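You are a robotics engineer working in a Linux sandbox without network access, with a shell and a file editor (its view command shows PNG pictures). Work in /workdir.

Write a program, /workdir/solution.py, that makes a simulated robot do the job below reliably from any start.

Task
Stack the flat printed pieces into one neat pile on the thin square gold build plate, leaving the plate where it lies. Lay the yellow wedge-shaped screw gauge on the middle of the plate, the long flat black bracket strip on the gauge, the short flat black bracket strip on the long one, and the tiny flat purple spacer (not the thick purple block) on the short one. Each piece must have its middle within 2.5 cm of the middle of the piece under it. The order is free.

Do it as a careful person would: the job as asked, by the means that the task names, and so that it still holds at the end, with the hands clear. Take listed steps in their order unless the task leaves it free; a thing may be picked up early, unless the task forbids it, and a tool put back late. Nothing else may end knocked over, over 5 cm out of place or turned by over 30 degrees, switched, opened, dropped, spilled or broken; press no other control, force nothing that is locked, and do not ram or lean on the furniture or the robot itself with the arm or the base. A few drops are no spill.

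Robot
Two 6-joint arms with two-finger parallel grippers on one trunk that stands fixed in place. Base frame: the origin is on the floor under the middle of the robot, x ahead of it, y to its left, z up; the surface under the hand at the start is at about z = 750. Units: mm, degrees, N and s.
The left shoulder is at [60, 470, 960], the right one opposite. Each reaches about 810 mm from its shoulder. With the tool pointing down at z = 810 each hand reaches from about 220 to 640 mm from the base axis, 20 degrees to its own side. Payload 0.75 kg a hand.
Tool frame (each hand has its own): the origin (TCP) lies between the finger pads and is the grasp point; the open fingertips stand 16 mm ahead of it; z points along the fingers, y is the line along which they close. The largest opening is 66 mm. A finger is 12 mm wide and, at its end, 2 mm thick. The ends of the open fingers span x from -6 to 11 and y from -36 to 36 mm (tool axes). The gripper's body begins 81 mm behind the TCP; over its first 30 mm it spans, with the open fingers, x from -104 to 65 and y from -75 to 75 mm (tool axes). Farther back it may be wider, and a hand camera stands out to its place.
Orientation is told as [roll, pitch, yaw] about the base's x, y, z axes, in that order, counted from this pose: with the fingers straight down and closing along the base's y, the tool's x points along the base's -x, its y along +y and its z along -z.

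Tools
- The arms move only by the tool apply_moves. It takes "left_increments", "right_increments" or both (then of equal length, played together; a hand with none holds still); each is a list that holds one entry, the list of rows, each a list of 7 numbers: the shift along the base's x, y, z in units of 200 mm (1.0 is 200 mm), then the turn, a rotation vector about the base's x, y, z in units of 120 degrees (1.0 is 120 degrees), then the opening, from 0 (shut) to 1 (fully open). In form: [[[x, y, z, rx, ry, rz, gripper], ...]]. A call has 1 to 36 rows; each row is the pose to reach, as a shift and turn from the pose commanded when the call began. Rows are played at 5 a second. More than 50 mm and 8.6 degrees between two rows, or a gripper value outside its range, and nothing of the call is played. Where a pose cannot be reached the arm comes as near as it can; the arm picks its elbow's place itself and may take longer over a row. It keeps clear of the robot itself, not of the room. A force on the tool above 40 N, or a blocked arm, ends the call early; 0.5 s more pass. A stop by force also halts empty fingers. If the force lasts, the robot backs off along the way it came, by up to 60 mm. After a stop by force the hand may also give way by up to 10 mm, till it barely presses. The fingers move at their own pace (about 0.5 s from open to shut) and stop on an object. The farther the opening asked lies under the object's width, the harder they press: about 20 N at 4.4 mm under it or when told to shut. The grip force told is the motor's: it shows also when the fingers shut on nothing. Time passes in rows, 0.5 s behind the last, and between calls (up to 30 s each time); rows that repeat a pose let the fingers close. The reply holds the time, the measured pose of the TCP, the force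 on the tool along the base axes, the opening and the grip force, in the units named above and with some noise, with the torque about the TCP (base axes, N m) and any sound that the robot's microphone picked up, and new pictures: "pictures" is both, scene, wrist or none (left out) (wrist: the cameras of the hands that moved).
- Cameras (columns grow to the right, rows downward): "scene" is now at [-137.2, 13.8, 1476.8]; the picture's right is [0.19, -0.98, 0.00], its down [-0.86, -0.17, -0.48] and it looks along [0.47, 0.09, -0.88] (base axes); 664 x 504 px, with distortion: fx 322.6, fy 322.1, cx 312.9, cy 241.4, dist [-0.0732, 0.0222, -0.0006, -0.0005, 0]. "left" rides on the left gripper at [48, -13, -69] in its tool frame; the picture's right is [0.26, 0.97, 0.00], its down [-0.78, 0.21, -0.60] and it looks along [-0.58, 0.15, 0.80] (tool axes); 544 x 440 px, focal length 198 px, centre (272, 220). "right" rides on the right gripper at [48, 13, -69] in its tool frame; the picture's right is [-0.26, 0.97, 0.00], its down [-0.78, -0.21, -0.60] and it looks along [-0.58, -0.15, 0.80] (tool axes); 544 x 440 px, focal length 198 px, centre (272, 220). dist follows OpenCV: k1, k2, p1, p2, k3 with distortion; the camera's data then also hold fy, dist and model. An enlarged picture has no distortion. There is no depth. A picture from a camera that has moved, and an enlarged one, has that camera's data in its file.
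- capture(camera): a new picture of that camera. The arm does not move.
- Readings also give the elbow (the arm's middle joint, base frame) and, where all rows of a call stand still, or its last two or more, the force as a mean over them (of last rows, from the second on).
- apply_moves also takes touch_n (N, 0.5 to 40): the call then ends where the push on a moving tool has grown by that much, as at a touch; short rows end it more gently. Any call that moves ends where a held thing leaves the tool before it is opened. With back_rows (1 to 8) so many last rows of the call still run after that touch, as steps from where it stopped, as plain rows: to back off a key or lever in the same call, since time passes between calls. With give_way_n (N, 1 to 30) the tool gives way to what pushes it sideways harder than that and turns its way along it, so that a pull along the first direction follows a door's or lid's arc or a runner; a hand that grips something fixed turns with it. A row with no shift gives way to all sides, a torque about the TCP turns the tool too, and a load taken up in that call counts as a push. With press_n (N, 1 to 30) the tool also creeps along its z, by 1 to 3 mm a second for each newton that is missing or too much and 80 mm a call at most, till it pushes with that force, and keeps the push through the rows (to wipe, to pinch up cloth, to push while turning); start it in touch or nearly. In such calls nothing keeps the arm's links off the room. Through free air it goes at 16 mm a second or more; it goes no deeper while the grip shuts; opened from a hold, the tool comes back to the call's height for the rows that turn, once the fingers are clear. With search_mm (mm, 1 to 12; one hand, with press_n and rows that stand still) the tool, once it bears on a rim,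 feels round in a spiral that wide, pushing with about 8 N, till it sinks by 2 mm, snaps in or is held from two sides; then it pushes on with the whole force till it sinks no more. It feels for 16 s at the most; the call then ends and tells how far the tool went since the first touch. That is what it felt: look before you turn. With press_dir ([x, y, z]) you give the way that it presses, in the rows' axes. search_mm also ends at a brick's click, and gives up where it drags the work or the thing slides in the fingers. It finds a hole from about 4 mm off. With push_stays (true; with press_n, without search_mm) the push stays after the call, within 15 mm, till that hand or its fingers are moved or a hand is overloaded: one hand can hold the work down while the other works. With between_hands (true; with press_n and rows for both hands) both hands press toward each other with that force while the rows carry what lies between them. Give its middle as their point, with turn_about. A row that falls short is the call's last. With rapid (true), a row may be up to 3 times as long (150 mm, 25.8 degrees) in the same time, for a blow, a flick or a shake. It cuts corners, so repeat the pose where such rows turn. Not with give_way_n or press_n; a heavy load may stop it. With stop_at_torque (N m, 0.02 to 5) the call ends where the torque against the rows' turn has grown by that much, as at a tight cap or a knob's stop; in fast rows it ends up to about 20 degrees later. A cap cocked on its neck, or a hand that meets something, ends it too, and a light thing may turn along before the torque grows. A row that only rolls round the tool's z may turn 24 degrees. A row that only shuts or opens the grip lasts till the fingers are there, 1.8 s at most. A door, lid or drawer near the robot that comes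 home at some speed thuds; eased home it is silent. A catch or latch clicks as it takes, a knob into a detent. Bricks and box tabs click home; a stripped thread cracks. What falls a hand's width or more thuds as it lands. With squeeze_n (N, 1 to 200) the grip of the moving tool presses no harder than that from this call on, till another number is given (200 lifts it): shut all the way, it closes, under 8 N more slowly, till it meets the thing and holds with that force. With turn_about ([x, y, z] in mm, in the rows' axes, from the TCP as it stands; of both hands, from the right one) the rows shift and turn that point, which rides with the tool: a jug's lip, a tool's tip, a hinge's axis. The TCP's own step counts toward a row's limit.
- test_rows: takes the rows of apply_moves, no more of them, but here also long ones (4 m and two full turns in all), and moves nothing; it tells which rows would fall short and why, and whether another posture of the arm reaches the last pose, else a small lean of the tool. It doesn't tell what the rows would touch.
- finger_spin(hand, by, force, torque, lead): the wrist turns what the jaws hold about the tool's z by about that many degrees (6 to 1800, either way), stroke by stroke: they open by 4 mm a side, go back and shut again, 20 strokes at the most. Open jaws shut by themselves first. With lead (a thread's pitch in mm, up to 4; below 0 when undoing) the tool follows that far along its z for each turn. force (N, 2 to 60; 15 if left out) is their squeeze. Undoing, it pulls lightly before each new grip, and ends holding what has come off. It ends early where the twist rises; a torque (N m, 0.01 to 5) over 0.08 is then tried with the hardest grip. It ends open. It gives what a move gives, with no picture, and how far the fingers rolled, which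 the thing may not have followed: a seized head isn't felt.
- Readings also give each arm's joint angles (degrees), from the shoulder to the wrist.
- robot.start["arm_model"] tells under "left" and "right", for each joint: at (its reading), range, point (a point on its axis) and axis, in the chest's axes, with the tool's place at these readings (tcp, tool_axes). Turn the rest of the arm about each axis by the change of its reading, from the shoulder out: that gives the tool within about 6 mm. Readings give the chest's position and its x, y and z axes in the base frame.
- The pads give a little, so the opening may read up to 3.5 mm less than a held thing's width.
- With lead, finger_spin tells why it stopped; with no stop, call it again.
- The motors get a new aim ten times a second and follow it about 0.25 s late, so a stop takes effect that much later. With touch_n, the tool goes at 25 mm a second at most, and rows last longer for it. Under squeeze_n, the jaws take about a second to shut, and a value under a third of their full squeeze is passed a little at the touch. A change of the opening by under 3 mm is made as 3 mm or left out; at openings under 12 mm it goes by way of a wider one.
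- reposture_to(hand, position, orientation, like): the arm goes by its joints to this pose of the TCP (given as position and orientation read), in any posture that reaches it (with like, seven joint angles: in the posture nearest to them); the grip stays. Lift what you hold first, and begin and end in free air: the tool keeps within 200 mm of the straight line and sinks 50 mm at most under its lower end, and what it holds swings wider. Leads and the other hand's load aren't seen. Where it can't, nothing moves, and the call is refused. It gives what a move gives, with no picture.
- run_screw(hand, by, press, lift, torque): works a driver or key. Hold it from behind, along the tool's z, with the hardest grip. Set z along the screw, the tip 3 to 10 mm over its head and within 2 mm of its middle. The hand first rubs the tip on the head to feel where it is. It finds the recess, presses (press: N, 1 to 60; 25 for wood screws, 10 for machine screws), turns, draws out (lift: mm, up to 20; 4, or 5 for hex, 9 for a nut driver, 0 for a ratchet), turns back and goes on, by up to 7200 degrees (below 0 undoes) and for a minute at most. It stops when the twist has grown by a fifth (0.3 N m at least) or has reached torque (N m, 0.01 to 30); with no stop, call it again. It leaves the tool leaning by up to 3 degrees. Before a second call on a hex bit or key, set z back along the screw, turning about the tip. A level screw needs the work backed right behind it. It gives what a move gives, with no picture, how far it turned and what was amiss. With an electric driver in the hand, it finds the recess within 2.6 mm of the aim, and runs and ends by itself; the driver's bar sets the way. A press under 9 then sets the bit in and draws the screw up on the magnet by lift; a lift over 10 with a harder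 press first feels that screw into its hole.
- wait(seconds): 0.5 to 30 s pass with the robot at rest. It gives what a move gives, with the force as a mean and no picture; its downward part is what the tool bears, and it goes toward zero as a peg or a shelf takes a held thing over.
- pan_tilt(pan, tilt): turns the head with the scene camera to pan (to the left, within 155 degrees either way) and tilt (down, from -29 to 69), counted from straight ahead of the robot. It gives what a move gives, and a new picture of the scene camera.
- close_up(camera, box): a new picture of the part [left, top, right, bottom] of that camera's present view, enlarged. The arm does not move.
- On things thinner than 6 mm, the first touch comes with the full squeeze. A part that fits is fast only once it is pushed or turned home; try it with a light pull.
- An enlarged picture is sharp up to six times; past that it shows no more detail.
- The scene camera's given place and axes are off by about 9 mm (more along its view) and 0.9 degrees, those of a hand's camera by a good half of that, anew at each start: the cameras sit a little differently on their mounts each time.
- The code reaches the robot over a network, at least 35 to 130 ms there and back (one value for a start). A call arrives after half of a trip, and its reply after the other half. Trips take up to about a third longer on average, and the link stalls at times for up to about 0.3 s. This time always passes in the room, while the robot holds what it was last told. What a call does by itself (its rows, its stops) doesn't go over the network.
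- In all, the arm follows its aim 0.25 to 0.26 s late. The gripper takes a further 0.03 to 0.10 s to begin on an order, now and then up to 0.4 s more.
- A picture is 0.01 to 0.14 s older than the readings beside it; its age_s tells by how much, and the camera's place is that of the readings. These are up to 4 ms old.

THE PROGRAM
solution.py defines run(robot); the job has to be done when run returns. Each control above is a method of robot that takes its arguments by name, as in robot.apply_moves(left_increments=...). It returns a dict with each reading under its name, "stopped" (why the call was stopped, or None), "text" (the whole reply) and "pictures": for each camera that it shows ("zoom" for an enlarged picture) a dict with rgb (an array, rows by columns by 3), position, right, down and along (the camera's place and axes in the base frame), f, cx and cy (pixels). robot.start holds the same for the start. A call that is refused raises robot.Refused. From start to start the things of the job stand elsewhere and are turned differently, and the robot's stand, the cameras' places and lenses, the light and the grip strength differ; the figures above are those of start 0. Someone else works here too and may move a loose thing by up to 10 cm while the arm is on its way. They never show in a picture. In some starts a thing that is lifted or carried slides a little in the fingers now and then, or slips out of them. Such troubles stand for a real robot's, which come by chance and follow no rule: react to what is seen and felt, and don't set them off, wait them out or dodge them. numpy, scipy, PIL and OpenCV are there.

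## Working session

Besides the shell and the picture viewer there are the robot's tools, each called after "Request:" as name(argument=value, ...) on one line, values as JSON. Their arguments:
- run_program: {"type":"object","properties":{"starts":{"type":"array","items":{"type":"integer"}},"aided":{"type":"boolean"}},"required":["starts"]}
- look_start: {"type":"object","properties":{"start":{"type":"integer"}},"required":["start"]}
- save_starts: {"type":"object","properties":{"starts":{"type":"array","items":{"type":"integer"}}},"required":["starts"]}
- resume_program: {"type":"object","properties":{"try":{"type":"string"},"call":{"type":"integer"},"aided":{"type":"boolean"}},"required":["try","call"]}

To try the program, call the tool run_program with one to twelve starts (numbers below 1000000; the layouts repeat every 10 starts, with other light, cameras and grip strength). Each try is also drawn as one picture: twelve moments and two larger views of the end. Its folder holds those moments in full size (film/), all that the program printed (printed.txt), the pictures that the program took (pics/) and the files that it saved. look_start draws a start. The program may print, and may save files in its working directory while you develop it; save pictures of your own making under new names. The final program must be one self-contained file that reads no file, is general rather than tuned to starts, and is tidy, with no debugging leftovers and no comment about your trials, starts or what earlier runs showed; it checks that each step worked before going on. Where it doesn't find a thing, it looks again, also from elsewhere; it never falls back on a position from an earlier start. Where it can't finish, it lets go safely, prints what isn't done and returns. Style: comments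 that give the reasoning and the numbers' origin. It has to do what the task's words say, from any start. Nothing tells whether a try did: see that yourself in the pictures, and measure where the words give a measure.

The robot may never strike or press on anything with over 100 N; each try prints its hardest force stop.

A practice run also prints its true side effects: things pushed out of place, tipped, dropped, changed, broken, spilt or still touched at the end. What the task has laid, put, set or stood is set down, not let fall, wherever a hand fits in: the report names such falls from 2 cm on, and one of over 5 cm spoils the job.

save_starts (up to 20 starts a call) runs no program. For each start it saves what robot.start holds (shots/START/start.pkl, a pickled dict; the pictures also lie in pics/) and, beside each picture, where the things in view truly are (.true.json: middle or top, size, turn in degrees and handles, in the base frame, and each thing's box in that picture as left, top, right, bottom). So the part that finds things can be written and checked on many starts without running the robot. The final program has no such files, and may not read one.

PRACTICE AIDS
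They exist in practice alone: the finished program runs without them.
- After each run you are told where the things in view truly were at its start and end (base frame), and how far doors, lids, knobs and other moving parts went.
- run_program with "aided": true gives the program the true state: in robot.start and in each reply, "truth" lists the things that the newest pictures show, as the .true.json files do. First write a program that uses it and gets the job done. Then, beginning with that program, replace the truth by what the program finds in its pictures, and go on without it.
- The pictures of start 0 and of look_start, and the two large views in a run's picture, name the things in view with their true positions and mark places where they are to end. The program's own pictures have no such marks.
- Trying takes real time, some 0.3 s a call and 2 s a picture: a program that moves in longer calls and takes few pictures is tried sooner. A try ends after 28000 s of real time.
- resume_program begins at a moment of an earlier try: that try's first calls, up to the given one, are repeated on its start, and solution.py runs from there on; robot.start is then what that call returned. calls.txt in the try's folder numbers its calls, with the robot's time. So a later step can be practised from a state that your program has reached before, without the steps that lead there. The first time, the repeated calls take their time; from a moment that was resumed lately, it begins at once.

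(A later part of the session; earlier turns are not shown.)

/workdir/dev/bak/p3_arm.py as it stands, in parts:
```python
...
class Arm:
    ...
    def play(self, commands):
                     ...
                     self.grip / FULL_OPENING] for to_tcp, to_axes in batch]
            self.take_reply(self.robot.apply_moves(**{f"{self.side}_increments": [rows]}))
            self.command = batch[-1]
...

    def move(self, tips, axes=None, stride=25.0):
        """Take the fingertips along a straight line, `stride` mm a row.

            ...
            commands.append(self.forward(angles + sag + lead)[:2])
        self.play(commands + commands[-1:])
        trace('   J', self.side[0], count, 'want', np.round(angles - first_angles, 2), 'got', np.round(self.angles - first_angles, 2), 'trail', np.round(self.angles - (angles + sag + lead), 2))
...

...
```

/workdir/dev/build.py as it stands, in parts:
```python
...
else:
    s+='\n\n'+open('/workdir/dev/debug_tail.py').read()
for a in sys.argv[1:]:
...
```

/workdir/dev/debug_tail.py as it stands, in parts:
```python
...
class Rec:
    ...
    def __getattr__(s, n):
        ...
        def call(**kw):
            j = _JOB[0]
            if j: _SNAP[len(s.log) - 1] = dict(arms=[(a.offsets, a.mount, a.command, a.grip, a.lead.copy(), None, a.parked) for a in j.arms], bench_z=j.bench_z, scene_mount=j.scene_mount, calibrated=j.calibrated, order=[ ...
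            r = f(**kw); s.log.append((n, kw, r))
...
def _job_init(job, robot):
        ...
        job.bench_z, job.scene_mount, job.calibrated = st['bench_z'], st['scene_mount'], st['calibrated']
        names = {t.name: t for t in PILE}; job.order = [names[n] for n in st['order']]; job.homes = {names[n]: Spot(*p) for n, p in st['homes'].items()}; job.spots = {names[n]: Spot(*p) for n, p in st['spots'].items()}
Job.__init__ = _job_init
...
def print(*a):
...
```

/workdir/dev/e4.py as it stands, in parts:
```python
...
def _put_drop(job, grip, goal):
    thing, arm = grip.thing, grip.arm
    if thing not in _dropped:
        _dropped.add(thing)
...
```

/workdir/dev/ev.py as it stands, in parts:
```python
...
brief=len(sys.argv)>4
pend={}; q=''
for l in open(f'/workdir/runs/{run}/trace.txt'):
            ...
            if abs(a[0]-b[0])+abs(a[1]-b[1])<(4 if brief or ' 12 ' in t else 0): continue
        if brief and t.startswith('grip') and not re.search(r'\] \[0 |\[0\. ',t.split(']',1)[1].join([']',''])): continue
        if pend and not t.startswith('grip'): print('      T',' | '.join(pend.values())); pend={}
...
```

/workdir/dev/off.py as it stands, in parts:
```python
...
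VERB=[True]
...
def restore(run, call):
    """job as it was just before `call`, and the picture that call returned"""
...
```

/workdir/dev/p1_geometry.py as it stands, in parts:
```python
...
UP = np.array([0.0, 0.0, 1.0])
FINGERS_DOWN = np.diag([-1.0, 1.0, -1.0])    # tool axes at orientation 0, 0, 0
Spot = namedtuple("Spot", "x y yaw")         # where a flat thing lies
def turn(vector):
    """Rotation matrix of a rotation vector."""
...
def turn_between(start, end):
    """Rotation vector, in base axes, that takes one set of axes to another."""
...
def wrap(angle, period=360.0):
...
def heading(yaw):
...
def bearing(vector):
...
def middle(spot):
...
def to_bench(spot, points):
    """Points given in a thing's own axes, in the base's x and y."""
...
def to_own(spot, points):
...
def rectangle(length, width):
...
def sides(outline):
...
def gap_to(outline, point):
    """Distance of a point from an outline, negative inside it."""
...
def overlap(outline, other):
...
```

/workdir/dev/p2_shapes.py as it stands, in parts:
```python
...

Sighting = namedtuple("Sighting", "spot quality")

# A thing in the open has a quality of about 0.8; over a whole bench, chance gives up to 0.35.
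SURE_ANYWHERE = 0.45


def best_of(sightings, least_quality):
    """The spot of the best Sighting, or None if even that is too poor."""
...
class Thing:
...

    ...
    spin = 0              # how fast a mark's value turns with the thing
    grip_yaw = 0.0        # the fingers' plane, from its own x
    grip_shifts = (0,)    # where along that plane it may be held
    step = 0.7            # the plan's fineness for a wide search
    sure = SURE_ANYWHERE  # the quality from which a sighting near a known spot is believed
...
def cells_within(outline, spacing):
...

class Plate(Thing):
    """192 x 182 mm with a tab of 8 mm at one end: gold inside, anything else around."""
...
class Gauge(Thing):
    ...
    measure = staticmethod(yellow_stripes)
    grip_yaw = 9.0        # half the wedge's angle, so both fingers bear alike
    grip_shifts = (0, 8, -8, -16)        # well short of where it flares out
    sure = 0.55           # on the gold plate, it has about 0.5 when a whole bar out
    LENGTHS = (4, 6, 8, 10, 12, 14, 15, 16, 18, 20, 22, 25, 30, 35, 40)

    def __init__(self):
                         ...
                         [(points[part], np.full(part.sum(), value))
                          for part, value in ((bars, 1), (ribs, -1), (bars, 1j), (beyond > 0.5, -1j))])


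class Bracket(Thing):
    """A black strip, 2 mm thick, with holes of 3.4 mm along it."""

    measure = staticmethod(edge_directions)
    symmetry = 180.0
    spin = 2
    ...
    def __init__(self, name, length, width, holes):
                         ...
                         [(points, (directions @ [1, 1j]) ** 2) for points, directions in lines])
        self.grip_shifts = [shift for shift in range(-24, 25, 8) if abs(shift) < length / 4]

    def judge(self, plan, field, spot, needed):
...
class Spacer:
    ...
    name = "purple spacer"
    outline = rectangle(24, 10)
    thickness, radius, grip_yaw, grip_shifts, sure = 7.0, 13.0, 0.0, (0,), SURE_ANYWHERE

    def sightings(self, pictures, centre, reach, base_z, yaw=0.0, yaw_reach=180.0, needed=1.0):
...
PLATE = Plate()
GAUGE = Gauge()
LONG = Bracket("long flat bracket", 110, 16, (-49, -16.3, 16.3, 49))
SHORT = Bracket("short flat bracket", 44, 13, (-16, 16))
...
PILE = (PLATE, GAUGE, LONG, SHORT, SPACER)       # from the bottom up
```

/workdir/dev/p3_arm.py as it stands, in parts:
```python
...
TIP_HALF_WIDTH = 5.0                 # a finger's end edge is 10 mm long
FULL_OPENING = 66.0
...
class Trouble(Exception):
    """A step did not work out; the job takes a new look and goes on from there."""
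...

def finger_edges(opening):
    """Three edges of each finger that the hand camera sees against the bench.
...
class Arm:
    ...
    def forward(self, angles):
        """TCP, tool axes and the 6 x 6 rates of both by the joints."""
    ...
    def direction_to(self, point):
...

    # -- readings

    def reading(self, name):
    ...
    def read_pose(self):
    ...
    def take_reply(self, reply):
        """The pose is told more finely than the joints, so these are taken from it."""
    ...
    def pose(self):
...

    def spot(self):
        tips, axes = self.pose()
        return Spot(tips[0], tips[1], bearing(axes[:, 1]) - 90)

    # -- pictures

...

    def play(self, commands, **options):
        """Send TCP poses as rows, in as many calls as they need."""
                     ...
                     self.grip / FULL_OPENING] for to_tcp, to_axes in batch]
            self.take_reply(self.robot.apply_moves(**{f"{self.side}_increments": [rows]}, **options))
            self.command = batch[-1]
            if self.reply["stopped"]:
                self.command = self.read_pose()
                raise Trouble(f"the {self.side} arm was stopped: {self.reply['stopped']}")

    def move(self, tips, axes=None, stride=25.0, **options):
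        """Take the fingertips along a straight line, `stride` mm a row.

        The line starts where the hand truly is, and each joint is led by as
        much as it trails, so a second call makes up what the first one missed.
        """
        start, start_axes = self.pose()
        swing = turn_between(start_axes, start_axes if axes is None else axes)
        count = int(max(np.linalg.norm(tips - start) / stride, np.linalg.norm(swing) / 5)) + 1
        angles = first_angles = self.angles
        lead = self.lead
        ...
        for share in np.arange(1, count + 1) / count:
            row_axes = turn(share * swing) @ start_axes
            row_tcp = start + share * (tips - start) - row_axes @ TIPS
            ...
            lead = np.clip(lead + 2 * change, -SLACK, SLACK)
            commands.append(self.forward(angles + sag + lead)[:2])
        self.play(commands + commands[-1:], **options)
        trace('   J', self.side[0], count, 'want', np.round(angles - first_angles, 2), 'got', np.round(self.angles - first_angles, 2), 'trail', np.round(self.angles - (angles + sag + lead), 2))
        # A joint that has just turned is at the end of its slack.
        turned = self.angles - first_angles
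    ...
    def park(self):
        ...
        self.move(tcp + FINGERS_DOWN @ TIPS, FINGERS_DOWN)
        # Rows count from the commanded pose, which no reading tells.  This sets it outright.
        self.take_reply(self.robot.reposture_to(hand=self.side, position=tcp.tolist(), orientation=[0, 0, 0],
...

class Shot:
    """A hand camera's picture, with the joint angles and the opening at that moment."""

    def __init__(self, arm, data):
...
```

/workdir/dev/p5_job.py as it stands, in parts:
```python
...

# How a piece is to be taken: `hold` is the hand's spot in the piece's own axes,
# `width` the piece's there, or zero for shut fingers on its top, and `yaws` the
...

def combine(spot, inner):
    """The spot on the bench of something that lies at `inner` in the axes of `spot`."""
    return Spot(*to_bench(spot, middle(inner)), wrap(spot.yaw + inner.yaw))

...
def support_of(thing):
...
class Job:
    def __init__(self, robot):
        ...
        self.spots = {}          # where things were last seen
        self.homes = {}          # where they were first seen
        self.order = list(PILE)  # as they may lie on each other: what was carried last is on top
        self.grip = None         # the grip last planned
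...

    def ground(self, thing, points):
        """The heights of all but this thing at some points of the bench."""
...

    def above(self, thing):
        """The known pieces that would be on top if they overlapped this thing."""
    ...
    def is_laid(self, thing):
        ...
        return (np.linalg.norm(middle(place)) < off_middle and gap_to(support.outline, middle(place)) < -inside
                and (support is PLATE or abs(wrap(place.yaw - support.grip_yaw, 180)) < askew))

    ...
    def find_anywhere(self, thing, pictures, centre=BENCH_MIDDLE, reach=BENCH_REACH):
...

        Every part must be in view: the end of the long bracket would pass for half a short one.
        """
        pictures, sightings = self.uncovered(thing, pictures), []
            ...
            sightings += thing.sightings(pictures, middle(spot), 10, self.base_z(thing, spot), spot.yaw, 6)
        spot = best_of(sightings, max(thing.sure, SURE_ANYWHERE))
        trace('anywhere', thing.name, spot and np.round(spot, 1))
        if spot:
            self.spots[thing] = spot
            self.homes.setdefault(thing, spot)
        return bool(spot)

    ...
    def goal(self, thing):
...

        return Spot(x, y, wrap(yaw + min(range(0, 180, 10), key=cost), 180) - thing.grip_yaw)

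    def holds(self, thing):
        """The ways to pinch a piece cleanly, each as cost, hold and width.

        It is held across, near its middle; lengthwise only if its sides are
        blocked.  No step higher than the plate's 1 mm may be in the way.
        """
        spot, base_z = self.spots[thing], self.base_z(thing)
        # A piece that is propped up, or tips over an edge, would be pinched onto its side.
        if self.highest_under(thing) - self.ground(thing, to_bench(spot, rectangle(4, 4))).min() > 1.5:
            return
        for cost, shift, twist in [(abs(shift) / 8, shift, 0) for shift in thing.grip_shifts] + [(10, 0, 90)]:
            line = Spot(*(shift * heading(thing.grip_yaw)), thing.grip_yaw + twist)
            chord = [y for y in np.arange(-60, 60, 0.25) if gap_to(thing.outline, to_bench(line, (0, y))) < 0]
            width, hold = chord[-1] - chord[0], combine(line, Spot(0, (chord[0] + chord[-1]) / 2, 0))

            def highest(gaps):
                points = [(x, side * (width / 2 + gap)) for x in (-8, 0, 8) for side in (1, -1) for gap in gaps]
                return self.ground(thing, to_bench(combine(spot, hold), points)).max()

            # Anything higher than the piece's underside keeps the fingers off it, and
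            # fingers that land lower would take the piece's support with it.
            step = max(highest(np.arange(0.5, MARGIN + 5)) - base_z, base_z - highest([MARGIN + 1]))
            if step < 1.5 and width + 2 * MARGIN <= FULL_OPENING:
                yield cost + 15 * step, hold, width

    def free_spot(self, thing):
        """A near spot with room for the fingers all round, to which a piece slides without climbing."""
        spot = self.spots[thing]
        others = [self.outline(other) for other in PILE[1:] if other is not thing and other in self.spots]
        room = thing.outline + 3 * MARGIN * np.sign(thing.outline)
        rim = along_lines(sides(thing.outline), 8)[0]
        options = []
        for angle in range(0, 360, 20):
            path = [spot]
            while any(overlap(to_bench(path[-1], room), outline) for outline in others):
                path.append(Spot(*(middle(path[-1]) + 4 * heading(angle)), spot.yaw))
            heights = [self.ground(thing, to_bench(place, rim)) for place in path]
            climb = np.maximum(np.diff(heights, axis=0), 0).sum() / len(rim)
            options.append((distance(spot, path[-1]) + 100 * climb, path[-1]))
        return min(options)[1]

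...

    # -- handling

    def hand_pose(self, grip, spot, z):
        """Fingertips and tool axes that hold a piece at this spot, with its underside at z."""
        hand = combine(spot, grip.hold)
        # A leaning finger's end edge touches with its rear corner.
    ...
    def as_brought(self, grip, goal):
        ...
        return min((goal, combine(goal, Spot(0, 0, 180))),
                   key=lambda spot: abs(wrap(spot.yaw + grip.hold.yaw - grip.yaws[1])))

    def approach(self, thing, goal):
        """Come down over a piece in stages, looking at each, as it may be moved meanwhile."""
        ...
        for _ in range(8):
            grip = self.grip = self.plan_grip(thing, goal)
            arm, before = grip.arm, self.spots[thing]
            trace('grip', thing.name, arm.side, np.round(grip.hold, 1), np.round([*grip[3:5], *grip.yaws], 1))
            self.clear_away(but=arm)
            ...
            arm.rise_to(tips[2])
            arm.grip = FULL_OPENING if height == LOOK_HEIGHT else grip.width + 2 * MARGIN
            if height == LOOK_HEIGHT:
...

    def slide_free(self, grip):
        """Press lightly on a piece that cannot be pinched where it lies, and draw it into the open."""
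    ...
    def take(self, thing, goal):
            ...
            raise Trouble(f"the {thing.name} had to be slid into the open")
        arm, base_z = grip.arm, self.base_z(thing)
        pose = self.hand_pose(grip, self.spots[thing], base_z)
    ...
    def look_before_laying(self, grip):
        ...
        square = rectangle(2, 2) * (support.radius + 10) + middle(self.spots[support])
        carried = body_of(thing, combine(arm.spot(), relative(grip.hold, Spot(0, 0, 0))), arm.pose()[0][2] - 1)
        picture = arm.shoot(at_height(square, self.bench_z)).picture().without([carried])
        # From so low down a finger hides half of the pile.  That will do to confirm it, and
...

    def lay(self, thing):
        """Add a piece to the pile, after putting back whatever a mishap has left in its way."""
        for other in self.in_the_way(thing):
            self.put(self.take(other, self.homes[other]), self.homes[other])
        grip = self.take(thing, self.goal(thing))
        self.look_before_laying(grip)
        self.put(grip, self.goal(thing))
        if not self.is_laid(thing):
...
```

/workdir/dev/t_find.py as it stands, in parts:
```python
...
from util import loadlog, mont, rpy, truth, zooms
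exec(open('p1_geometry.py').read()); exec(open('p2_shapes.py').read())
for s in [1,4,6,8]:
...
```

```bash
cd /workdir/dev; python3 - <<'E'
import re
def sub(path, old, new, count=1):
    s=open(path).read(); assert s.count(old)>=1, (path, old[:60]); assert count!=1 or s.count(old)==1,(path,old[:60],s.count(old))
    open(path,'w').write(s.replace(old,new))
def between(path, a, b, new):
    s=open(path).read(); i=s.index(a); j=s.index(b,i); open(path,'w').write(s[:i]+new+s[j:])

P='p2_shapes.py'
sub(P,'''    grip_yaw = 0.0        # the fingers' plane, from its own x
    grip_shifts = (0,)    # where along that plane it may be held
''','''    line = 0.0            # the line along which the pile runs, from its own x
''')
sub(P,'''    grip_yaw = 9.0        # half the wedge's angle, so both fingers bear alike
    grip_shifts = (0, 8, -8, -16)        # well short of where it flares out
    sure = 0.55           # on the gold plate, it has about 0.5 when a whole bar out
''','''    line = 9.0            # half the wedge's angle; held across this, both fingers bear alike
    sure = 0.55           # its bars repeat, so it has nearly 0.5 when it is a bar or two out
''')
sub(P,'''(beyond > 0.5, -1j))])
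''','''(beyond > 0.5, -1j))])
        self.holds = []
        for shift in (0, 8, -8, -16):    # well short of where it flares out
            across = Spot(*(shift * heading(self.line)), self.line)
            chord = [y for y in np.arange(-40, 40, 0.25) if gap_to(outline, to_bench(across, (0, y))) < 0]
            spot = Spot(*to_bench(across, (0, np.mean(chord))), self.line)
            self.holds.append(Hold(spot, np.ptp(chord), abs(shift) / 8))
''')
sub(P,'''        self.grip_shifts = [shift for shift in range(-24, 25, 8) if abs(shift) < length / 4]
''','''        self.holds = strip_holds(length, width)
''')
sub(P,'''    outline = rectangle(24, 10)
    thickness, radius, grip_yaw, grip_shifts, sure = 7.0, 13.0, 0.0, (0,), SURE_ANYWHERE
''','''    outline, holds = rectangle(24, 10), strip_holds(24, 10)
    thickness, radius, line, sure = 7.0, 13.0, 0.0, SURE_ANYWHERE
''')
sub(P,'''class Plate(Thing):''','''def strip_holds(length, width):
    """Across the strip's middle half; at need, anywhere that leaves half a finger on it."""
    across = [Hold(Spot(x, 0, 0), width, abs(x) / 8 + AWKWARD * (abs(x) >= length / 4))
              for x in np.linspace(-length / 2, length / 2, 2 * round(length / 14) + 1)]
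    return across + [Hold(Spot(0, y, 90), length, abs(y) + AWKWARD) for y in np.linspace(-width / 2, width / 2, 5)]


class Plate(Thing):''')
sub(P,'''Sighting = namedtuple("Sighting", "spot quality")
''','''Sighting = namedtuple("Sighting", "spot quality")

# A way to pinch a piece: the hand's spot in the piece's own axes, the piece's
# width there, and a cost.  Costs are weighed against degrees of the fingers' lean.
Hold = namedtuple("Hold", "spot width cost")
AWKWARD = 40          # more than any lean
''')

P='p3_arm.py'
sub(P,'''    # -- readings
''','''    def twist(self, spot):
        """How far the last joint is turned, from the arm's own line, when the hand is at a spot."""
        return wrap(spot.yaw - self.direction_to(spot))

    # -- readings
''')
sub(P,'''    def spot(self):
        tips, axes = self.pose()
        return Spot(tips[0], tips[1], bearing(axes[:, 1]) - 90)

''','')
sub(P,'''def finger_edges(opening):''','''def hand_spot(tips, axes):
    return Spot(tips[0], tips[1], bearing(axes[:, 1]) - 90)


def finger_edges(opening):''')
sub(P,'''    def play(self, commands, **options):''','''    def command_outright(self, tcp, axes):
        """Rows count from the commanded pose, which no reading tells.  This sets it, in free air."""
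        orientation = Rotation.from_matrix(axes @ FINGERS_DOWN).as_euler("xyz", degrees=True)
        self.take_reply(self.robot.reposture_to(hand=self.side, position=tcp.tolist(),
                                                orientation=orientation.tolist(),
                                                like=list(self.reading("joint angles"))))
        self.command = tcp, axes

    def play(self, commands):''')
sub(P,''': [rows]}, **options))''',''': [rows]}))''')
sub(P,'''            self.command = batch[-1]
            if self.reply["stopped"]:
                self.command = self.read_pose()
                raise Trouble(f"the {self.side} arm was stopped: {self.reply['stopped']}")
''','''            self.command = batch[-1]
            tcp, axes = self.read_pose()
            if self.reply["stopped"]:
                self.command = tcp, axes
                raise Trouble(f"the {self.side} arm was stopped: {self.reply['stopped']}")
            # Sag and friction account for less than half of these.
            if (np.linalg.norm(tcp - self.command[0]) > 45
                    or np.linalg.norm(turn_between(axes, self.command[1])) > 10):
                self.command_outright(tcp + 15 * UP, axes)
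                raise Trouble(f"the {self.side} arm falls short of its aim")
''')
sub(P,"stride=25.0, **options):","stride=25.0):")
sub(P,"commands[-1:], **options)","commands[-1:])")
sub(P,'''        swing = turn_between(start_axes, start_axes if axes is None else axes)
        count = int(max(np.linalg.norm(tips - start) / stride, np.linalg.norm(swing) / 5)) + 1
''','''        axes = start_axes if axes is None else axes
        # The last joint cannot turn all the way round, so the swing may have to go the long way.
        swing = (self.twist(hand_spot(tips, axes)) - self.twist(hand_spot(start, start_axes))
                 + wrap(self.direction_to(tips) - self.direction_to(start))) * UP
        tilt = turn_between(start_axes, turn(-swing) @ axes)
        count = int(max(np.linalg.norm(tips - start) / stride, np.linalg.norm([swing, tilt]) / 5)) + 1
''')
sub(P,"row_axes = turn(share * swing) @ start_axes","row_axes = turn(share * swing) @ turn(share * tilt) @ start_axes")
sub(P,'''            commands.append(self.forward(angles + sag + lead)[:2])
''','''            commands.append(self.forward(angles + sag + lead)[:2])
        if np.any((angles < self.limits[:, 0]) | (angles > self.limits[:, 1])):
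            raise Trouble(f"a joint of the {self.side} arm would be at its end")
''')
between(P,'''        # Rows count from the commanded pose, which no reading tells.  This sets it outright.''','''

class Shot''','''        self.command_outright(tcp, FINGERS_DOWN)
        self.parked = True
''')

P='p5_job.py'
between(P,"# How a piece is to be taken","\n\ndef combine",'''# How a piece is to be moved: `yaws` are the hand's where it takes the piece and
# where it sets it down, and `aside` is the spot for it if that is not on the pile.
Grip = namedtuple("Grip", "thing arm hold lean yaws aside")
''')
sub(P,'''        self.homes = {}          # where they were first seen
''','')
sub(P,'''            self.homes.setdefault(thing, spot)
''','')
between(P,"    def ground(self","    def above(self",'''    def ground(self, thing, spot, points):
        """The heights of all but this thing, at points that are given in the axes of a spot."""
        tops = self.tops([other for other in self.order if other is not thing])
        return np.array([self.height_at(point, tops) for point in to_bench(spot, points)])

''')
sub(P,"support.grip_yaw","support.line",2)
sub(P,"thing.grip_yaw)\n\n    def holds","thing.line)\n\n    def holds")
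sub(P,'''        spot = best_of(sightings, max(thing.sure, SURE_ANYWHERE))
''','''        if thing is SHORT and LONG in self.spots:
            twins = [combine(self.spots[LONG], Spot(x, 0, 0)) for x in (-33, 33)]
            sightings = [sighting for sighting in sightings
                         if min(distance(sighting.spot, twin) for twin in twins) > 4]
        spot = best_of(sightings, max(thing.sure, SURE_ANYWHERE))
''')
sub(P,'''        Every part must be in view: the end of the long bracket would pass for half a short one.
''','''        Each end of the long bracket is a near twin of the short one, holes and
        all.  So every part must be in view, and those ends are left out if known.
''')
between(P,"    def holds(self","    # -- handling",'''    def holds(self, thing):
        """A piece's holds, with a cost added where the ground is uneven for the fingers."""
        spot = self.spots[thing]
        under, centre = (self.ground(thing, spot, points) for points in
                         (cells_within(thing.outline, 2), rectangle(4, 4)))
        # Unless its middle rests on the highest thing under it, it slopes down to the lowest.
        underside = centre.min() if centre.min() > under.max() - 1.5 else under.min()
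        for hold in thing.holds:
            hand, half = combine(spot, hold.spot), hold.width / 2 + MARGIN
            if 2 * half <= FULL_OPENING:
                swept = self.ground(thing, hand, cells_within(rectangle(18, 2 * half + 11), 2))
                landing = self.ground(thing, hand, [(0, half + 1), (0, -half - 1)]).max()
                # Anything higher than the piece's underside keeps the fingers off it, and anything
                # higher than they land is taken with it.  The plate's edge of 1 mm can be borne.
                step = max(0, swept.max() - min(underside, landing))
                yield hold._replace(cost=hold.cost + 30 * step / thing.thickness + 4 * AWKWARD * (step > 1.5))

    def free_spots(self, thing, to_lay):
        """Spots on the plate with room for the fingers all round, clear of where `to_lay` is to go."""
        taken = [self.outline(other) for other in PILE[1:] if other is not thing and other in self.spots]
        taken.append(to_bench(self.goal(to_lay), to_lay.outline))
        room = thing.outline + 2.5 * MARGIN * np.sign(thing.outline)
        # This ring lies halfway between the gauge's side and the plate's rim.
        ring = [combine(self.spots[PLATE], Spot(*(62 * heading(angle)), angle + 90)) for angle in range(0, 360, 20)]
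        return [spot for spot in ring + [spot._replace(yaw=self.spots[thing].yaw) for spot in ring]
                if not any(overlap(to_bench(spot, room), outline) for outline in taken)]

    def grips(self, thing, hold, goal, aside):
        """The ways in which an arm can bring a piece to a goal by this hold, each with its cost.

        The lean is the same at both ends, so that the piece stays level.
        """
        for arm, flip, goal_flip in itertools.product(self.arms, (0, 180), (0, 180)):
            hand = hold.spot._replace(yaw=hold.spot.yaw + flip)
            ends = [combine(self.spots[thing], hand), combine(goal._replace(yaw=goal.yaw + goal_flip), hand)]
            twists, yaws = np.array([(arm.twist(end), end.yaw) for end in ends]).T
            # The last joint turns 175 degrees either way.
            lean = least_lean(arm, ends, self.bench_z) if np.abs(twists).max() < 160 else np.inf
            # The fingertips must come down on what the piece is to lie on.
            if np.isinf(lean) or not aside and gap_to(self.outline(support_of(thing)), middle(ends[1])) > 0:
                continue
            cost = (hold.cost + lean + (np.abs(twists).sum() + np.ptp(twists)) / 40 - arm.outward * ends[0].y / 50
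                    + abs(twists[0] - arm.twist(hand_spot(*arm.pose()))) / 200)
            # Fingers that lean toward the wedge's wide end ride up over its sides.
            if thing is GAUGE and not flip:
                cost += 4 * max(0, lean - 3)
            # What fails again and again is tried the other way round, with other views and shadows.
            cost += 1.5 * sum((np.abs(wrap(yaws - grip.yaws)) < 45).sum()
                              for grip in self.failed if (grip.thing, grip.arm) == (thing, arm))
            yield cost, Grip(thing, arm, hold._replace(spot=hand), lean, yaws, goal if aside else None)

    def plan_grip(self, thing, to_lay):
        """The best way to move a piece: onto the pile if it is the one to lay, else aside.

        That one, too, is first set aside if it can be had well only by a hold that will not do on the pile.
        """
        holds = sorted(self.holds(thing), key=lambda hold: hold.cost)
        options = [option for hold in holds if thing is to_lay
                   for option in self.grips(thing, hold, self.goal(thing), aside=False)]
        if not any(grip.hold.cost < holds[0].cost + 2 * AWKWARD for _, grip in options):
            options += [option for hold, spot in itertools.product(holds[:4], self.free_spots(thing, to_lay))
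                        for option in self.grips(thing, hold, spot, aside=True)]
        if not options:
            raise Trouble(f"neither arm reaches both the {thing.name} and a place for it")
        return min(options, key=lambda option: option[0])[1]

''')
sub(P,"hand = combine(spot, grip.hold)","hand = combine(spot, grip.hold.spot)")
sub(P,"spot.yaw + grip.hold.yaw -","spot.yaw + grip.hold.spot.yaw -")
sub(P,"def approach(self, thing, goal):","def approach(self, thing, to_lay):")
sub(P,"self.plan_grip(thing, goal)","self.plan_grip(thing, to_lay)")
sub(P,"np.round(grip.hold, 1), np.round([*grip[3:5], *grip.yaws], 1))","np.round(grip.hold.spot, 1), np.round([*grip.hold[1:], grip.lean, *grip.yaws], 1), grip.aside and np.round(grip.aside))")
between(P,"    def slide_free(","        arm, base_z = grip.arm",'''    def take(self, thing, to_lay):
        grip = self.approach(thing, to_lay)
''')
s=open(P).read().replace("grip.width","grip.hold.width"); open(P,'w').write(s)
sub(P,"grip.hold.width < 3.5:","grip.hold.width < 3:")
sub(P,'''        carried = body_of(thing, combine(arm.spot(), relative(grip.hold, Spot(0, 0, 0))), arm.pose()[0][2] - 1)
''','''        held_at = combine(hand_spot(*arm.pose()), relative(grip.hold.spot, Spot(0, 0, 0)))
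        carried = body_of(thing, held_at, arm.pose()[0][2] - 1)
''')
between(P,"    def lay(self","        self.look_before_laying(grip)",'''    def lay(self, thing):
        """Add a piece to the pile.  What a mishap has left in its way is set aside first."""
        grip = self.take([*self.in_the_way(thing), thing][0], thing)
        if grip.aside:
            self.put(grip, grip.aside)
            raise Trouble(f"the {grip.thing.name} had to be set aside")
''')

P='debug_tail.py'
sub(P,"homes={t.name: tuple(p) for t, p in j.homes.items()}, ","")
sub(P,"job.homes = {names[n]: Spot(*p) for n, p in st['homes'].items()}; ","")
sub('e4.py',"grip.width","grip.hold.width")
sub('e4.py',"if thing not in _dropped:","if thing not in _dropped and not grip.aside:")
sub('ev.py',r"""if brief and t.startswith('grip') and not re.search(r'\] \[0 |\[0\. ',t.split(']',1)[1].join([']',''])): continue""","""if t.startswith('grip'):
            g=t.split('] [')[0]+str(t.endswith('None'))
            if brief and g==lastg: continue
            lastg=g""")
sub('ev.py',"pend={}; q=''","pend={}; q=''; lastg=None")
E
grep -n "grip_yaw\|grip_shifts\|homes\|\.spot()" p*.py; cat > t.py <<'E'
exec(open('/workdir/dev/fd.py').read())
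VERB[0]=False
for run,call,thing,lay in [('017_start31',184,SHORT,LONG),('017_start36',180,LONG,LONG),('017_start36',390,SHORT,SHORT),('017_start38',160,LONG,LONG),('016_start36',272,SHORT,SHORT),('016_start36',43,GAUGE,GAUGE),('016_start36',78,LONG,LONG),('016_start36',198,SHORT,SHORT),('017_start31',80,LONG,LONG)]:
    job,pic,log=restore(run,call); t0=time.time(); g=job.plan_grip(thing,lay)
    print(run,call,thing.name,g.arm.side,np.round(g.hold.spot,1),np.round(g.hold[1:],1),g.lean,np.round(g.yaws),g.aside and np.round(g.aside),round(time.time()-t0,2))
import glob
m=[0,0]
for run in [r.split('/')[-1] for r in sorted(glob.glob('/workdir/runs/01[4-6]*'))]:
    log=loadlog(run); snap=pickle.load(open(f'/workdir/runs/{run}/snap.pkl','rb'))
    for i,(n,kw,r) in enumerate(log):
        if n=='apply_moves' and i in snap and not r['stopped']:
            k=int('right_increments' in kw); side=('left','right')[k]; c=snap[i]['arms'][k][2]
            ax=Rotation.from_euler('xyz',r[side+'_orientation'],degrees=True).as_matrix()@FINGERS_DOWN
            m=np.maximum(m,[np.linalg.norm(c[0]-r[side+'_position']),np.linalg.norm(turn_between(ax,c[1]))])
            if 'out of reach' in r['text']: print(run,i,'out of reach')
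print(m)
E
python3 t.py
```

```text
017_start31 184 short flat bracket right [ 0.  0. 90.] [44. 40.] 0 [13. 18.] [377. -46. 108.] 0.11
017_start36 180 long flat bracket right [  0.   0. 180.] [ 16. 205.] 0 [106.  91.] None 0.05
017_start36 390 short flat bracket right [0. 0. 0.] [ 13. 235.] 0 [85. 91.] None 0.04
017_start38 160 long flat bracket right [55.  0.  0.] [16.  46.9] 24 [-18.  -8.] [460. -90.  -8.] 0.17
016_start36 272 short flat bracket right [  0.    6.5 270. ] [44.  46.5] 0 [-9.  4.] None 0.05
016_start36 43 screw gauge left [-15.1  -6.8   9. ] [23.8  2. ] 0 [-81. -87.] None 0.03
016_start36 78 long flat bracket right [0. 0. 0.] [16.  0.] 0 [-0. 96.] None 0.05
016_start36 198 short flat bracket left [-7.3  0.   0. ] [13.   0.9] 3 [ -0. -85.] None 0.05
017_start31 80 long flat bracket right [20.6  0.   0. ] [16.   2.6] 0 [-0. 87.] None 0.06
[39.87  3.92]
```

```bash
cd /workdir/dev; cat > t.py <<'E'
exec(open('/workdir/dev/fd.py').read())
VERB[0]=False
for run,call,thing,lay in [('017_start36',180,LONG,LONG),('017_start36',390,SHORT,SHORT)]:
    job,pic,log=restore(run,call)
    for o in (GAUGE,LONG):
        if o is not thing: print(o.name,np.round(to_own(job.spots[thing],job.outline(o))).tolist())
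import glob
m=[]
for run in [r.split('/')[-1] for r in sorted(glob.glob('/workdir/runs/01[4-6]*'))]:
    log=loadlog(run); snap=pickle.load(open(f'/workdir/runs/{run}/snap.pkl','rb'))
    for i,(n,kw,r) in enumerate(log):
        if n=='apply_moves' and i in snap and not r['stopped']:
            k=int('right_increments' in kw); side=('left','right')[k]; c=snap[i]['arms'][k][2]
            m.append((round(np.linalg.norm(c[0]-r[side+'_position']),1),run,i,np.round(c[0]-r[side+'_position']),np.round(c[0]),len(list(kw.values())[0][0])))
m.sort(key=lambda x:-x[0])
for x in m[:8]+m[30:32]+m[300:301]: print(x)
E
python3 t.py
```

```text
screw gauge [[-51.0, -18.0], [32.0, -55.0], [54.0, -7.0], [48.0, -5.0], [31.0, -11.0], [27.0, -12.0], [21.0, -12.0], [-45.0, -5.0]]
screw gauge [[34.0, -3.0], [-57.0, 1.0], [-59.0, -51.0], [-52.0, -51.0], [-39.0, -39.0], [-36.0, -37.0], [-30.0, -35.0], [34.0, -17.0]]
long flat bracket [[41.0, -8.0], [-68.0, -20.0], [-66.0, -36.0], [43.0, -23.0]]
(np.float64(39.9), '016_start38', 314, array([ 7.,  6., 39.]), array([473., -21., 873.]), 3)
(np.float64(39.7), '016_start38', 289, array([ 8.,  6., 38.]), array([472., -19., 856.]), 3)
(np.float64(39.2), '016_start38', 288, array([ 8.,  8., 37.]), array([471., -15., 822.]), 5)
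(np.float64(39.1), '016_start38', 315, array([ 6.,  4., 38.]), array([471., -22., 898.]), 2)
(np.float64(38.8), '016_start38', 123, array([ 4.,  7., 38.]), array([457., -12., 878.]), 3)
(np.float64(38.8), '016_start38', 204, array([ 7., 10., 37.]), array([453., -10., 815.]), 5)
(np.float64(38.7), '016_start38', 291, array([ 8.,  5., 38.]), array([471., -20., 881.]), 2)
(np.float64(37.3), '016_start31', 68, array([ 3., -8., 36.]), array([325., -53., 873.]), 3)
(np.float64(35.8), '014_start9', 222, array([ 4.,  7., 35.]), array([388.,  10., 882.]), 2)
(np.float64(35.8), '015_start27', 225, array([ 4., -6., 35.]), array([336., -24., 888.]), 3)
(np.float64(25.6), '014_start23', 115, array([ 5.,  8., 24.]), array([309.,  -4., 793.]), 1)
```

```bash
cd /workdir/dev; cat > t.py <<'E'
exec(open('/workdir/dev/fd.py').read())
import glob
for run in [r.split('/')[-1] for r in sorted(glob.glob('/workdir/runs/01[3-7]*'))]:
    log=loadlog(run)
    for i,(n,kw,r) in enumerate(log):
        if n=='apply_moves' and r['stopped'] and 'left the tool' in r['stopped']:
            side='right' if 'right_increments' in kw else 'left'
            print(run,i,side,np.round(r[side+'_position']),[ (round(log[j][2][side+'_position'][2]), round(log[j][2][side+'_ft_force'][2]), round(list(log[j][1].values())[0][0][-1][2]*200) if log[j][0]=='apply_moves' else None) for j in range(i-1,i+3) if 'clock' in log[j][2]])
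E
python3 t.py
```

```text
015_start27 169 left [335.  50. 794.] [(791, -10, 26), (794, -1, -10), (794, 1, 0), (826, -10, 49)]
016_start31 144 right [ 355. -110.  796.] [(792, -10, 28), (796, 0, -13), (796, 0, 0), (829, -8, 47)]
016_start31 216 left [320. -75. 795.] [(795, 0, -3), (795, 1, 0), (844, -9, 71)]
016_start36 220 left [353.  70. 791.] [(793, -8, 22), (791, 1, -11), (791, -1, 0), (829, -8, 53)]
016_start36 604 right [341. -31. 786.] [(786, 12, -13), (786, 1, -12), (786, 0, 0), (841, -8, 72)]
017_start36 61 left [273. 140. 790.] [(794, -9, 25), (790, 0, -9), (790, 0, 0), (832, -9, 53)]
017_start36 128 right [ 323. -118.  794.] [(794, -9, 30), (794, -2, -13), (795, -1, 0), (829, -10, 48)]
017_start36 339 left [341.  33. 792.] [(796, -7, 27), (792, 0, -15), (792, 0, 0), (827, -9, 51)]
```

```bash
cd /workdir/dev; python3 - <<'E'
def sub(path, old, new, count=1):
    s=open(path).read(); assert s.count(old)>=1, (path, old[:60]); assert count!=1 or s.count(old)==1,(path,old[:60],s.count(old))
    open(path,'w').write(s.replace(old,new))
def between(path, a, b, new):
    s=open(path).read(); i=s.index(a); j=s.index(b,i); open(path,'w').write(s[:i]+new+s[j:])
P='p3_arm.py'
sub(P,"# Sag and friction account for less than half of these.","# Sag and friction account for up to 40 mm and 4 degrees.")
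sub(P,"[0]) > 45","[0]) > 70")
sub(P,"[1])) > 10)","[1])) > 12)")
P='p5_job.py'
between(P,"        for hold in thing.holds:","    def free_spots",'''        for spot_on_it, width, cost in thing.holds:
            hand, half = combine(spot, spot_on_it), width / 2 + MARGIN
            landing = self.ground(thing, hand, [(0, half + 1), (0, -half - 1)]).max()
            # Anything higher than the piece's underside keeps the fingers off it, and anything
            # higher than they land is taken with it.  The plate's edge of 1 mm can be borne.
            for miss in (0, 3):
                swept = cells_within(2 * rectangle(TIP_HALF_WIDTH + miss, half + 2 + miss), 1.5)
                step = max(0, self.ground(thing, hand, swept).max() - min(underside, landing))
                cost += 15 * step / thing.thickness + 2.5 * AWKWARD * (step > 1.5)
            if 2 * half <= FULL_OPENING:
                yield Hold(spot_on_it, width, cost)

''')
E
cat > t.py <<'E'
exec(open('/workdir/dev/fd.py').read())
VERB[0]=False
for run,call,thing,lay in [('017_start31',184,SHORT,LONG),('017_start36',180,LONG,LONG),('017_start36',390,SHORT,SHORT),('017_start38',160,LONG,LONG),('016_start36',272,SHORT,SHORT),('016_start36',43,GAUGE,GAUGE),('016_start36',78,LONG,LONG),('016_start36',198,SHORT,SHORT),('017_start31',80,LONG,LONG)]:
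    job,pic,log=restore(run,call); t0=time.time(); g=job.plan_grip(thing,lay)
    print(run,call,thing.name,g.arm.side,np.round(g.hold.spot,1),np.round(g.hold[1:],1),g.lean,np.round(g.yaws),g.aside and np.round(g.aside),round(time.time()-t0,2))
E
python3 t.py; python3 build.py ROUNDS=14 "EXPERIMENT='e4'"
```

```text
017_start31 184 short flat bracket right [ 0.  0. 90.] [44. 40.] 0 [13. 18.] [377. -46. 108.] 0.18
017_start36 180 long flat bracket right [  0.   0. 180.] [ 16. 245.] 0 [106.  91.] None 0.16
017_start36 390 short flat bracket right [  0.    6.5 270. ] [ 44. 169.] 0 [-5.  1.] None 0.08
017_start38 160 long flat bracket right [55.  0.  0.] [16.  46.9] 24 [-18.  -8.] [460. -90.  -8.] 0.3
016_start36 272 short flat bracket right [  0.    6.5 270. ] [44.  46.5] 0 [-9.  4.] None 0.09
016_start36 43 screw gauge left [-15.1  -6.8   9. ] [23.8  2. ] 0 [-81. -87.] None 0.05
016_start36 78 long flat bracket right [0. 0. 0.] [16.  0.] 0 [-0. 96.] None 0.16
016_start36 198 short flat bracket left [-7.3  0.   0. ] [13.   0.9] 3 [ -0. -85.] None 0.09
017_start31 80 long flat bracket right [20.6  0.   0. ] [16.   2.6] 0 [-0. 87.] None 0.16
1571 lines
```

Request:
run_program(starts=[36,31,38,35], aided=true)

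```text
start 36: the program ran to its end; ended at 1326 s after 617 calls; force stops 0; side effects: none; picture: runs/018_start36/film.png
truly, at the start (base frame, mm): screw gauge middle [273.0, 230.0, 751.0], turned -90.0 degrees; gold build plate middle [329.0, -41.0, 751.0], turned 173.0 degrees; long flat bracket middle [347.0, -189.0, 751.0], turned 0.0 degrees; short flat bracket middle [424.0, 204.0, 751.0], turned 0.0 degrees; purple spacer middle [235.0, -204.0, 753.0], turned -90.0 degrees; brass brush middle [547.0, 270.0, 756.0], turned -5.0 degrees; sanding block middle [520.0, 120.0, 765.0], turned -86.0 degrees; failed print middle [692.0, 314.0, 756.0], turned -70.0 degrees; long hex key middle [709.0, 214.0, 751.0], turned -65.0 degrees; sponge middle [520.0, -30.0, 766.0]; kitchen scale tare button middle [511.0, -258.0, 769.0], slid to -0.0 (shut 0.0, open 2.0); lab beaker middle [670.0, 40.0, 797.0], turned -90.0 degrees; kitchen scale middle [595.0, -200.0, 759.0], turned -88.0 degrees; second left parts cabinet drawer middle [861.0, 305.0, 925.0], slid to 0.0 (shut 0.0, open 125.0); top left parts cabinet drawer middle [861.0, 305.0, 998.0], slid to 0.0 (shut 0.0, open 125.0); third left parts cabinet drawer middle [861.0, 305.0, 852.0], slid to 0.0 (shut 0.0, open 125.0)
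truly, at the end (base frame, mm): screw gauge middle [337.0, -56.0, 753.0], turned -97.0 degrees; gold build plate middle [330.0, -48.0, 751.0], turned 173.0 degrees; long flat bracket middle [346.0, -52.0, 759.0], turned 107.0 degrees; short flat bracket middle [424.0, 204.0, 751.0], turned 0.0 degrees; purple spacer middle [235.0, -204.0, 753.0], turned -90.0 degrees; pliers middle [487.0, -422.0, 758.0], turned -86.0 degrees; press handle middle [621.0, -420.0, 954.0], slid to -0.0 (shut 0.0, open 58.0); kitchen scale tare button middle [511.0, -258.0, 769.0], slid to -0.0 (shut 0.0, open 2.0); iron's lead middle [669.0, -376.0, 972.0]; insert press switch middle [671.0, -461.0, 792.0], turned to -12.0 degrees (shut -12.0, open 12.0); large brass insert middle [550.0, -560.0, 772.0], slid to 0.0 (shut 0.0, open 6.0); kitchen scale middle [595.0, -200.0, 759.0], turned -88.0 degrees; printed block middle [550.0, -560.0, 760.0], turned -90.0 degrees; filament end middle [499.0, -595.0, 752.0], turned -82.0 degrees; failed print middle [640.0, -562.0, 756.0], turned -115.0 degrees; large brass insert middle [550.0, -640.0, 772.0], slid to 0.0 (shut 0.0, open 6.0)
truly, parts that move: kitchen scale tare button slides from 0 (shut) to 2 (open) mm: -0 at the start, -0 to -0 on the way, -0 at the end; second left parts cabinet drawer slides from 0 (shut) to 125 (open) mm: 0 at the start, 0 to 0 on the way, 0 at the end; top left parts cabinet drawer slides from 0 (shut) to 125 (open) mm: 0 at the start, 0 to 0 on the way, 0 at the end; third left parts cabinet drawer slides from 0 (shut) to 125 (open) mm: 0 at the start, 0 to 0 on the way, 0 at the end; press handle slides from 0 (shut) to 58 (open) mm: -0 at the start, -0 to -0 on the way, -0 at the end; insert press switch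 turns from -12 (shut) to 12 (open) degrees: -12 at the start, -12 to -12 on the way, -12 at the end; alcohol spray bottle trigger turns from 0 (shut) to 20 (open) degrees: -0 at the start, -0 to -0 on the way, -0 at the end; large brass insert slides from 0 (shut) to 6 (open) mm: 0 at the start, 0 to 0 on the way, 0 at the end
Taking a new look: test drop.
Taking a new look: test drop.
Taking a new look: the fingers did not close on the long flat bracket.
Taking a new look: the long flat bracket is not to be seen.
Taking a new look: the long flat bracket is not to be seen.
Taking a new look: the long flat bracket is not to be seen.
Taking a new look: the long flat bracket is not to be seen.
Taking a new look: the long flat bracket is not to be seen.
Taking a new look: the long flat bracket is not to be seen.
Taking a new look: the long flat bracket is not to be seen.
Taking a new look: the long flat bracket is not to be seen.
Taking a new look: the long flat bracket is not to be seen.
Taking a new look: the long flat bracket is not to be seen.
Taking a new look: the long flat bracket is not to be seen.
Taking a new look: the long flat bracket is not to be seen.
Not done. Still to be laid: long flat bracket, short flat bracket, purple spacer

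start 31: the program ran to its end; ended at 452 s after 294 calls; force stops 0; side effects: screw gauge was let fall 3 cm into its place; picture: runs/018_start31/film.png
truly, at the start (base frame, mm): screw gauge middle [362.0, 145.0, 751.0], turned -90.0 degrees; gold build plate middle [321.0, -62.0, 751.0], turned 88.0 degrees; long flat bracket middle [402.0, -170.0, 751.0], turned 0.0 degrees; short flat bracket middle [420.0, 136.0, 751.0], turned 0.0 degrees; purple spacer middle [357.0, -315.0, 753.0], turned -158.0 degrees; sponge middle [520.0, -80.0, 766.0]; sanding block middle [520.0, 70.0, 765.0], turned -86.0 degrees; kitchen scale tare button middle [511.0, -308.0, 769.0], slid to -0.0 (shut 0.0, open 2.0); brass brush middle [547.0, 220.0, 756.0], turned -5.0 degrees; kitchen scale middle [595.0, -250.0, 759.0], turned -88.0 degrees; lab beaker middle [670.0, -10.0, 797.0], turned -90.0 degrees; short hex key middle [663.0, 118.0, 751.0], turned -102.0 degrees; printed cup middle [690.0, -110.0, 785.0], turned -90.0 degrees; pliers middle [487.0, -471.0, 758.0], turned -86.0 degrees; lid middle [750.0, -230.0, 913.0], turned -90.0 degrees; press handle middle [621.0, -470.0, 954.0], slid to -0.0 (shut 0.0, open 58.0)
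truly, at the end (base frame, mm): screw gauge middle [336.0, -58.0, 753.0], turned -99.0 degrees; gold build plate middle [326.0, -59.0, 751.0], turned 88.0 degrees; long flat bracket middle [326.0, -62.0, 755.0], turned 101.0 degrees; short flat bracket middle [325.0, -64.0, 758.0], turned -67.0 degrees; purple spacer middle [325.0, -64.0, 764.0], turned -67.0 degrees; pliers middle [487.0, -471.0, 758.0], turned -86.0 degrees; kitchen scale tare button middle [511.0, -308.0, 769.0], slid to -0.0 (shut 0.0, open 2.0); press handle middle [621.0, -470.0, 954.0], slid to -0.0 (shut 0.0, open 58.0); iron's lead middle [669.0, -426.0, 972.0]; brass brush middle [547.0, 220.0, 756.0], turned -5.0 degrees; printed block middle [550.0, -610.0, 760.0], turned -90.0 degrees; kitchen scale middle [595.0, -250.0, 759.0], turned -88.0 degrees; glue stick middle [495.0, -740.0, 798.0], turned -90.0 degrees; insert press switch middle [672.0, -511.0, 792.0], turned to -12.0 degrees (shut -12.0, open 12.0); printed block middle [550.0, -690.0, 760.0], turned -90.0 degrees
truly, parts that move: kitchen scale tare button slides from 0 (shut) to 2 (open) mm: -0 at the start, -0 to -0 on the way, -0 at the end; press handle slides from 0 (shut) to 58 (open) mm: -0 at the start, -0 to -0 on the way, -0 at the end; insert press switch turns from -12 (shut) to 12 (open) degrees: -12 at the start, -12 to -12 on the way, -12 at the end
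Taking a new look: the screw gauge is not where it was.
Taking a new look: test drop.
Taking a new look: the right arm was stopped: stopped in row 5 (right hand): the held thing left the tool; the commanded pose is now the measured one.
Taking a new look: test drop.
Taking a new look: test drop.
Taking a new look: test drop.
The pile is complete.

start 38: the program ran to its end; ended at 511 s after 384 calls; force stops 0; side effects: none; picture: runs/018_start38/film.png
truly, at the start (base frame, mm): screw gauge middle [323.0, 152.0, 751.0], turned -90.0 degrees; gold build plate middle [462.0, -28.0, 751.0], turned -87.0 degrees; long flat bracket middle [500.0, -154.0, 751.0], turned 0.0 degrees; short flat bracket middle [538.0, 224.0, 751.0], turned 0.0 degrees; purple spacer middle [347.0, -344.0, 753.0], turned 152.0 degrees; sanding block middle [620.0, 120.0, 765.0], turned -86.0 degrees; kitchen scale tare button middle [611.0, -258.0, 769.0], slid to -0.0 (shut 0.0, open 2.0); sponge middle [620.0, -30.0, 766.0]; brass brush middle [647.0, 270.0, 756.0], turned -5.0 degrees
truly, at the end (base frame, mm): screw gauge middle [463.0, -30.0, 753.0], turned 155.0 degrees; gold build plate middle [464.0, -19.0, 751.0], turned -87.0 degrees; long flat bracket middle [465.0, -23.0, 755.0], turned -16.0 degrees; short flat bracket middle [455.0, -24.0, 758.0], turned 0.0 degrees; purple spacer middle [458.0, -23.0, 763.0], turned -166.0 degrees; pliers middle [587.0, -421.0, 758.0], turned -86.0 degrees; kitchen scale tare button middle [611.0, -258.0, 769.0], slid to -0.0 (shut 0.0, open 2.0); press handle middle [721.0, -420.0, 954.0], slid to -0.0 (shut 0.0, open 58.0)
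truly, parts that move: kitchen scale tare button slides from 0 (shut) to 2 (open) mm: -0 at the start, -0 to -0 on the way, -0 at the end; press handle slides from 0 (shut) to 58 (open) mm: -0 at the start, -0 to -0 on the way, -0 at the end; top grey drawer unit drawer slides from 0 (shut) to 455 (open) mm: 0 at the start, 0 to 0 on the way, 0 at the end; insert press switch turns from -12 (shut) to 12 (open) degrees: -12 at the start, -12 to -12 on the way, -12 at the end
Taking a new look: the right hand does not see the plate.
Taking a new look: the right hand does not see the plate.
Taking a new look: test drop.
Taking a new look: test drop.
Taking a new look: the long flat bracket had to be set aside.
Taking a new look: test drop.
Taking a new look: test drop.
The pile is complete.

start 35: the program ran to its end; ended at 706 s after 500 calls; force stops 0; side effects: none; picture: runs/018_start35/film.png
truly, at the start (base frame, mm): screw gauge middle [396.0, 195.0, 751.0], turned -90.0 degrees; gold build plate middle [352.0, 0.0, 751.0], turned -87.0 degrees; long flat bracket middle [326.0, -318.0, 751.0], turned 0.0 degrees; short flat bracket middle [398.0, 125.0, 751.0], turned 0.0 degrees; purple spacer middle [384.0, -156.0, 753.0], turned 1.0 degrees; sponge middle [520.0, -30.0, 766.0]; kitchen scale tare button middle [511.0, -258.0, 769.0], slid to -0.0 (shut 0.0, open 2.0); sanding block middle [520.0, 120.0, 765.0], turned -86.0 degrees; kitchen scale middle [595.0, -200.0, 759.0], turned -88.0 degrees; brass brush middle [547.0, 270.0, 756.0], turned -5.0 degrees; pliers middle [487.0, -422.0, 758.0], turned -86.0 degrees; printed cup middle [690.0, -60.0, 785.0], turned -90.0 degrees; press handle middle [621.0, -420.0, 954.0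], slid to -0.0 (shut 0.0, open 58.0); lab beaker middle [670.0, 40.0, 797.0], turned -90.0 degrees; iron's lead middle [669.0, -376.0, 972.0]; lid middle [750.0, -180.0, 913.0], turned -90.0 degrees
truly, at the end (base frame, mm): screw gauge middle [414.0, 176.0, 753.0], turned -80.0 degrees; gold build plate middle [352.0, 0.0, 751.0], turned -87.0 degrees; long flat bracket middle [326.0, -318.0, 751.0], turned 0.0 degrees; short flat bracket middle [399.0, 125.0, 751.0], turned 0.0 degrees; purple spacer middle [384.0, -156.0, 753.0], turned 1.0 degrees; pliers middle [487.0, -422.0, 758.0], turned -86.0 degrees; press handle middle [621.0, -420.0, 954.0], slid to -0.0 (shut 0.0, open 58.0); kitchen scale tare button middle [511.0, -258.0, 769.0], slid to -0.0 (shut 0.0, open 2.0); iron's lead middle [669.0, -376.0, 972.0]; brass brush middle [547.0, 270.0, 756.0], turned -5.0 degrees; printed block middle [550.0, -560.0, 760.0], turned -90.0 degrees; glue stick middle [495.0, -690.0, 798.0], turned -90.0 degrees; printed block middle [550.0, -640.0, 760.0], turned -90.0 degrees; sanding block middle [520.0, 120.0, 765.0], turned -86.0 degrees; kitchen scale middle [595.0, -200.0, 759.0], turned -88.0 degrees; insert press switch middle [671.0, -461.0, 792.0], turned to -12.0 degrees (shut -12.0, open 12.0)
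truly, parts that move: kitchen scale tare button slides from 0 (shut) to 2 (open) mm: -0 at the start, -0 to -0 on the way, -0 at the end; press handle slides from 0 (shut) to 58 (open) mm: -0 at the start, -0 to -0 on the way, -0 at the end; insert press switch turns from -12 (shut) to 12 (open) degrees: -12 at the start, -12 to -12 on the way, -12 at the end
Taking a new look: the screw gauge is not where it was.
Taking a new look: the gold build plate is not where it was.
Taking a new look: the screw gauge is not where it was.
Taking a new look: the gold build plate is not where it was.
Taking a new look: the screw gauge is not where it was.
Taking a new look: the gold build plate is not where it was.
Taking a new look: the screw gauge is not where it was.
Taking a new look: the gold build plate is not where it was.
Taking a new look: the gold build plate is not where it was.
Taking a new look: the screw gauge is not where it was.
Taking a new look: the gold build plate is not where it was.
Taking a new look: the screw gauge is not where it was.
Taking a new look: the gold build plate is not where it was.
Taking a new look: the screw gauge is not where it was.
Not done. Still to be laid: screw gauge, long flat bracket, short flat bracket, purple spacer
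```

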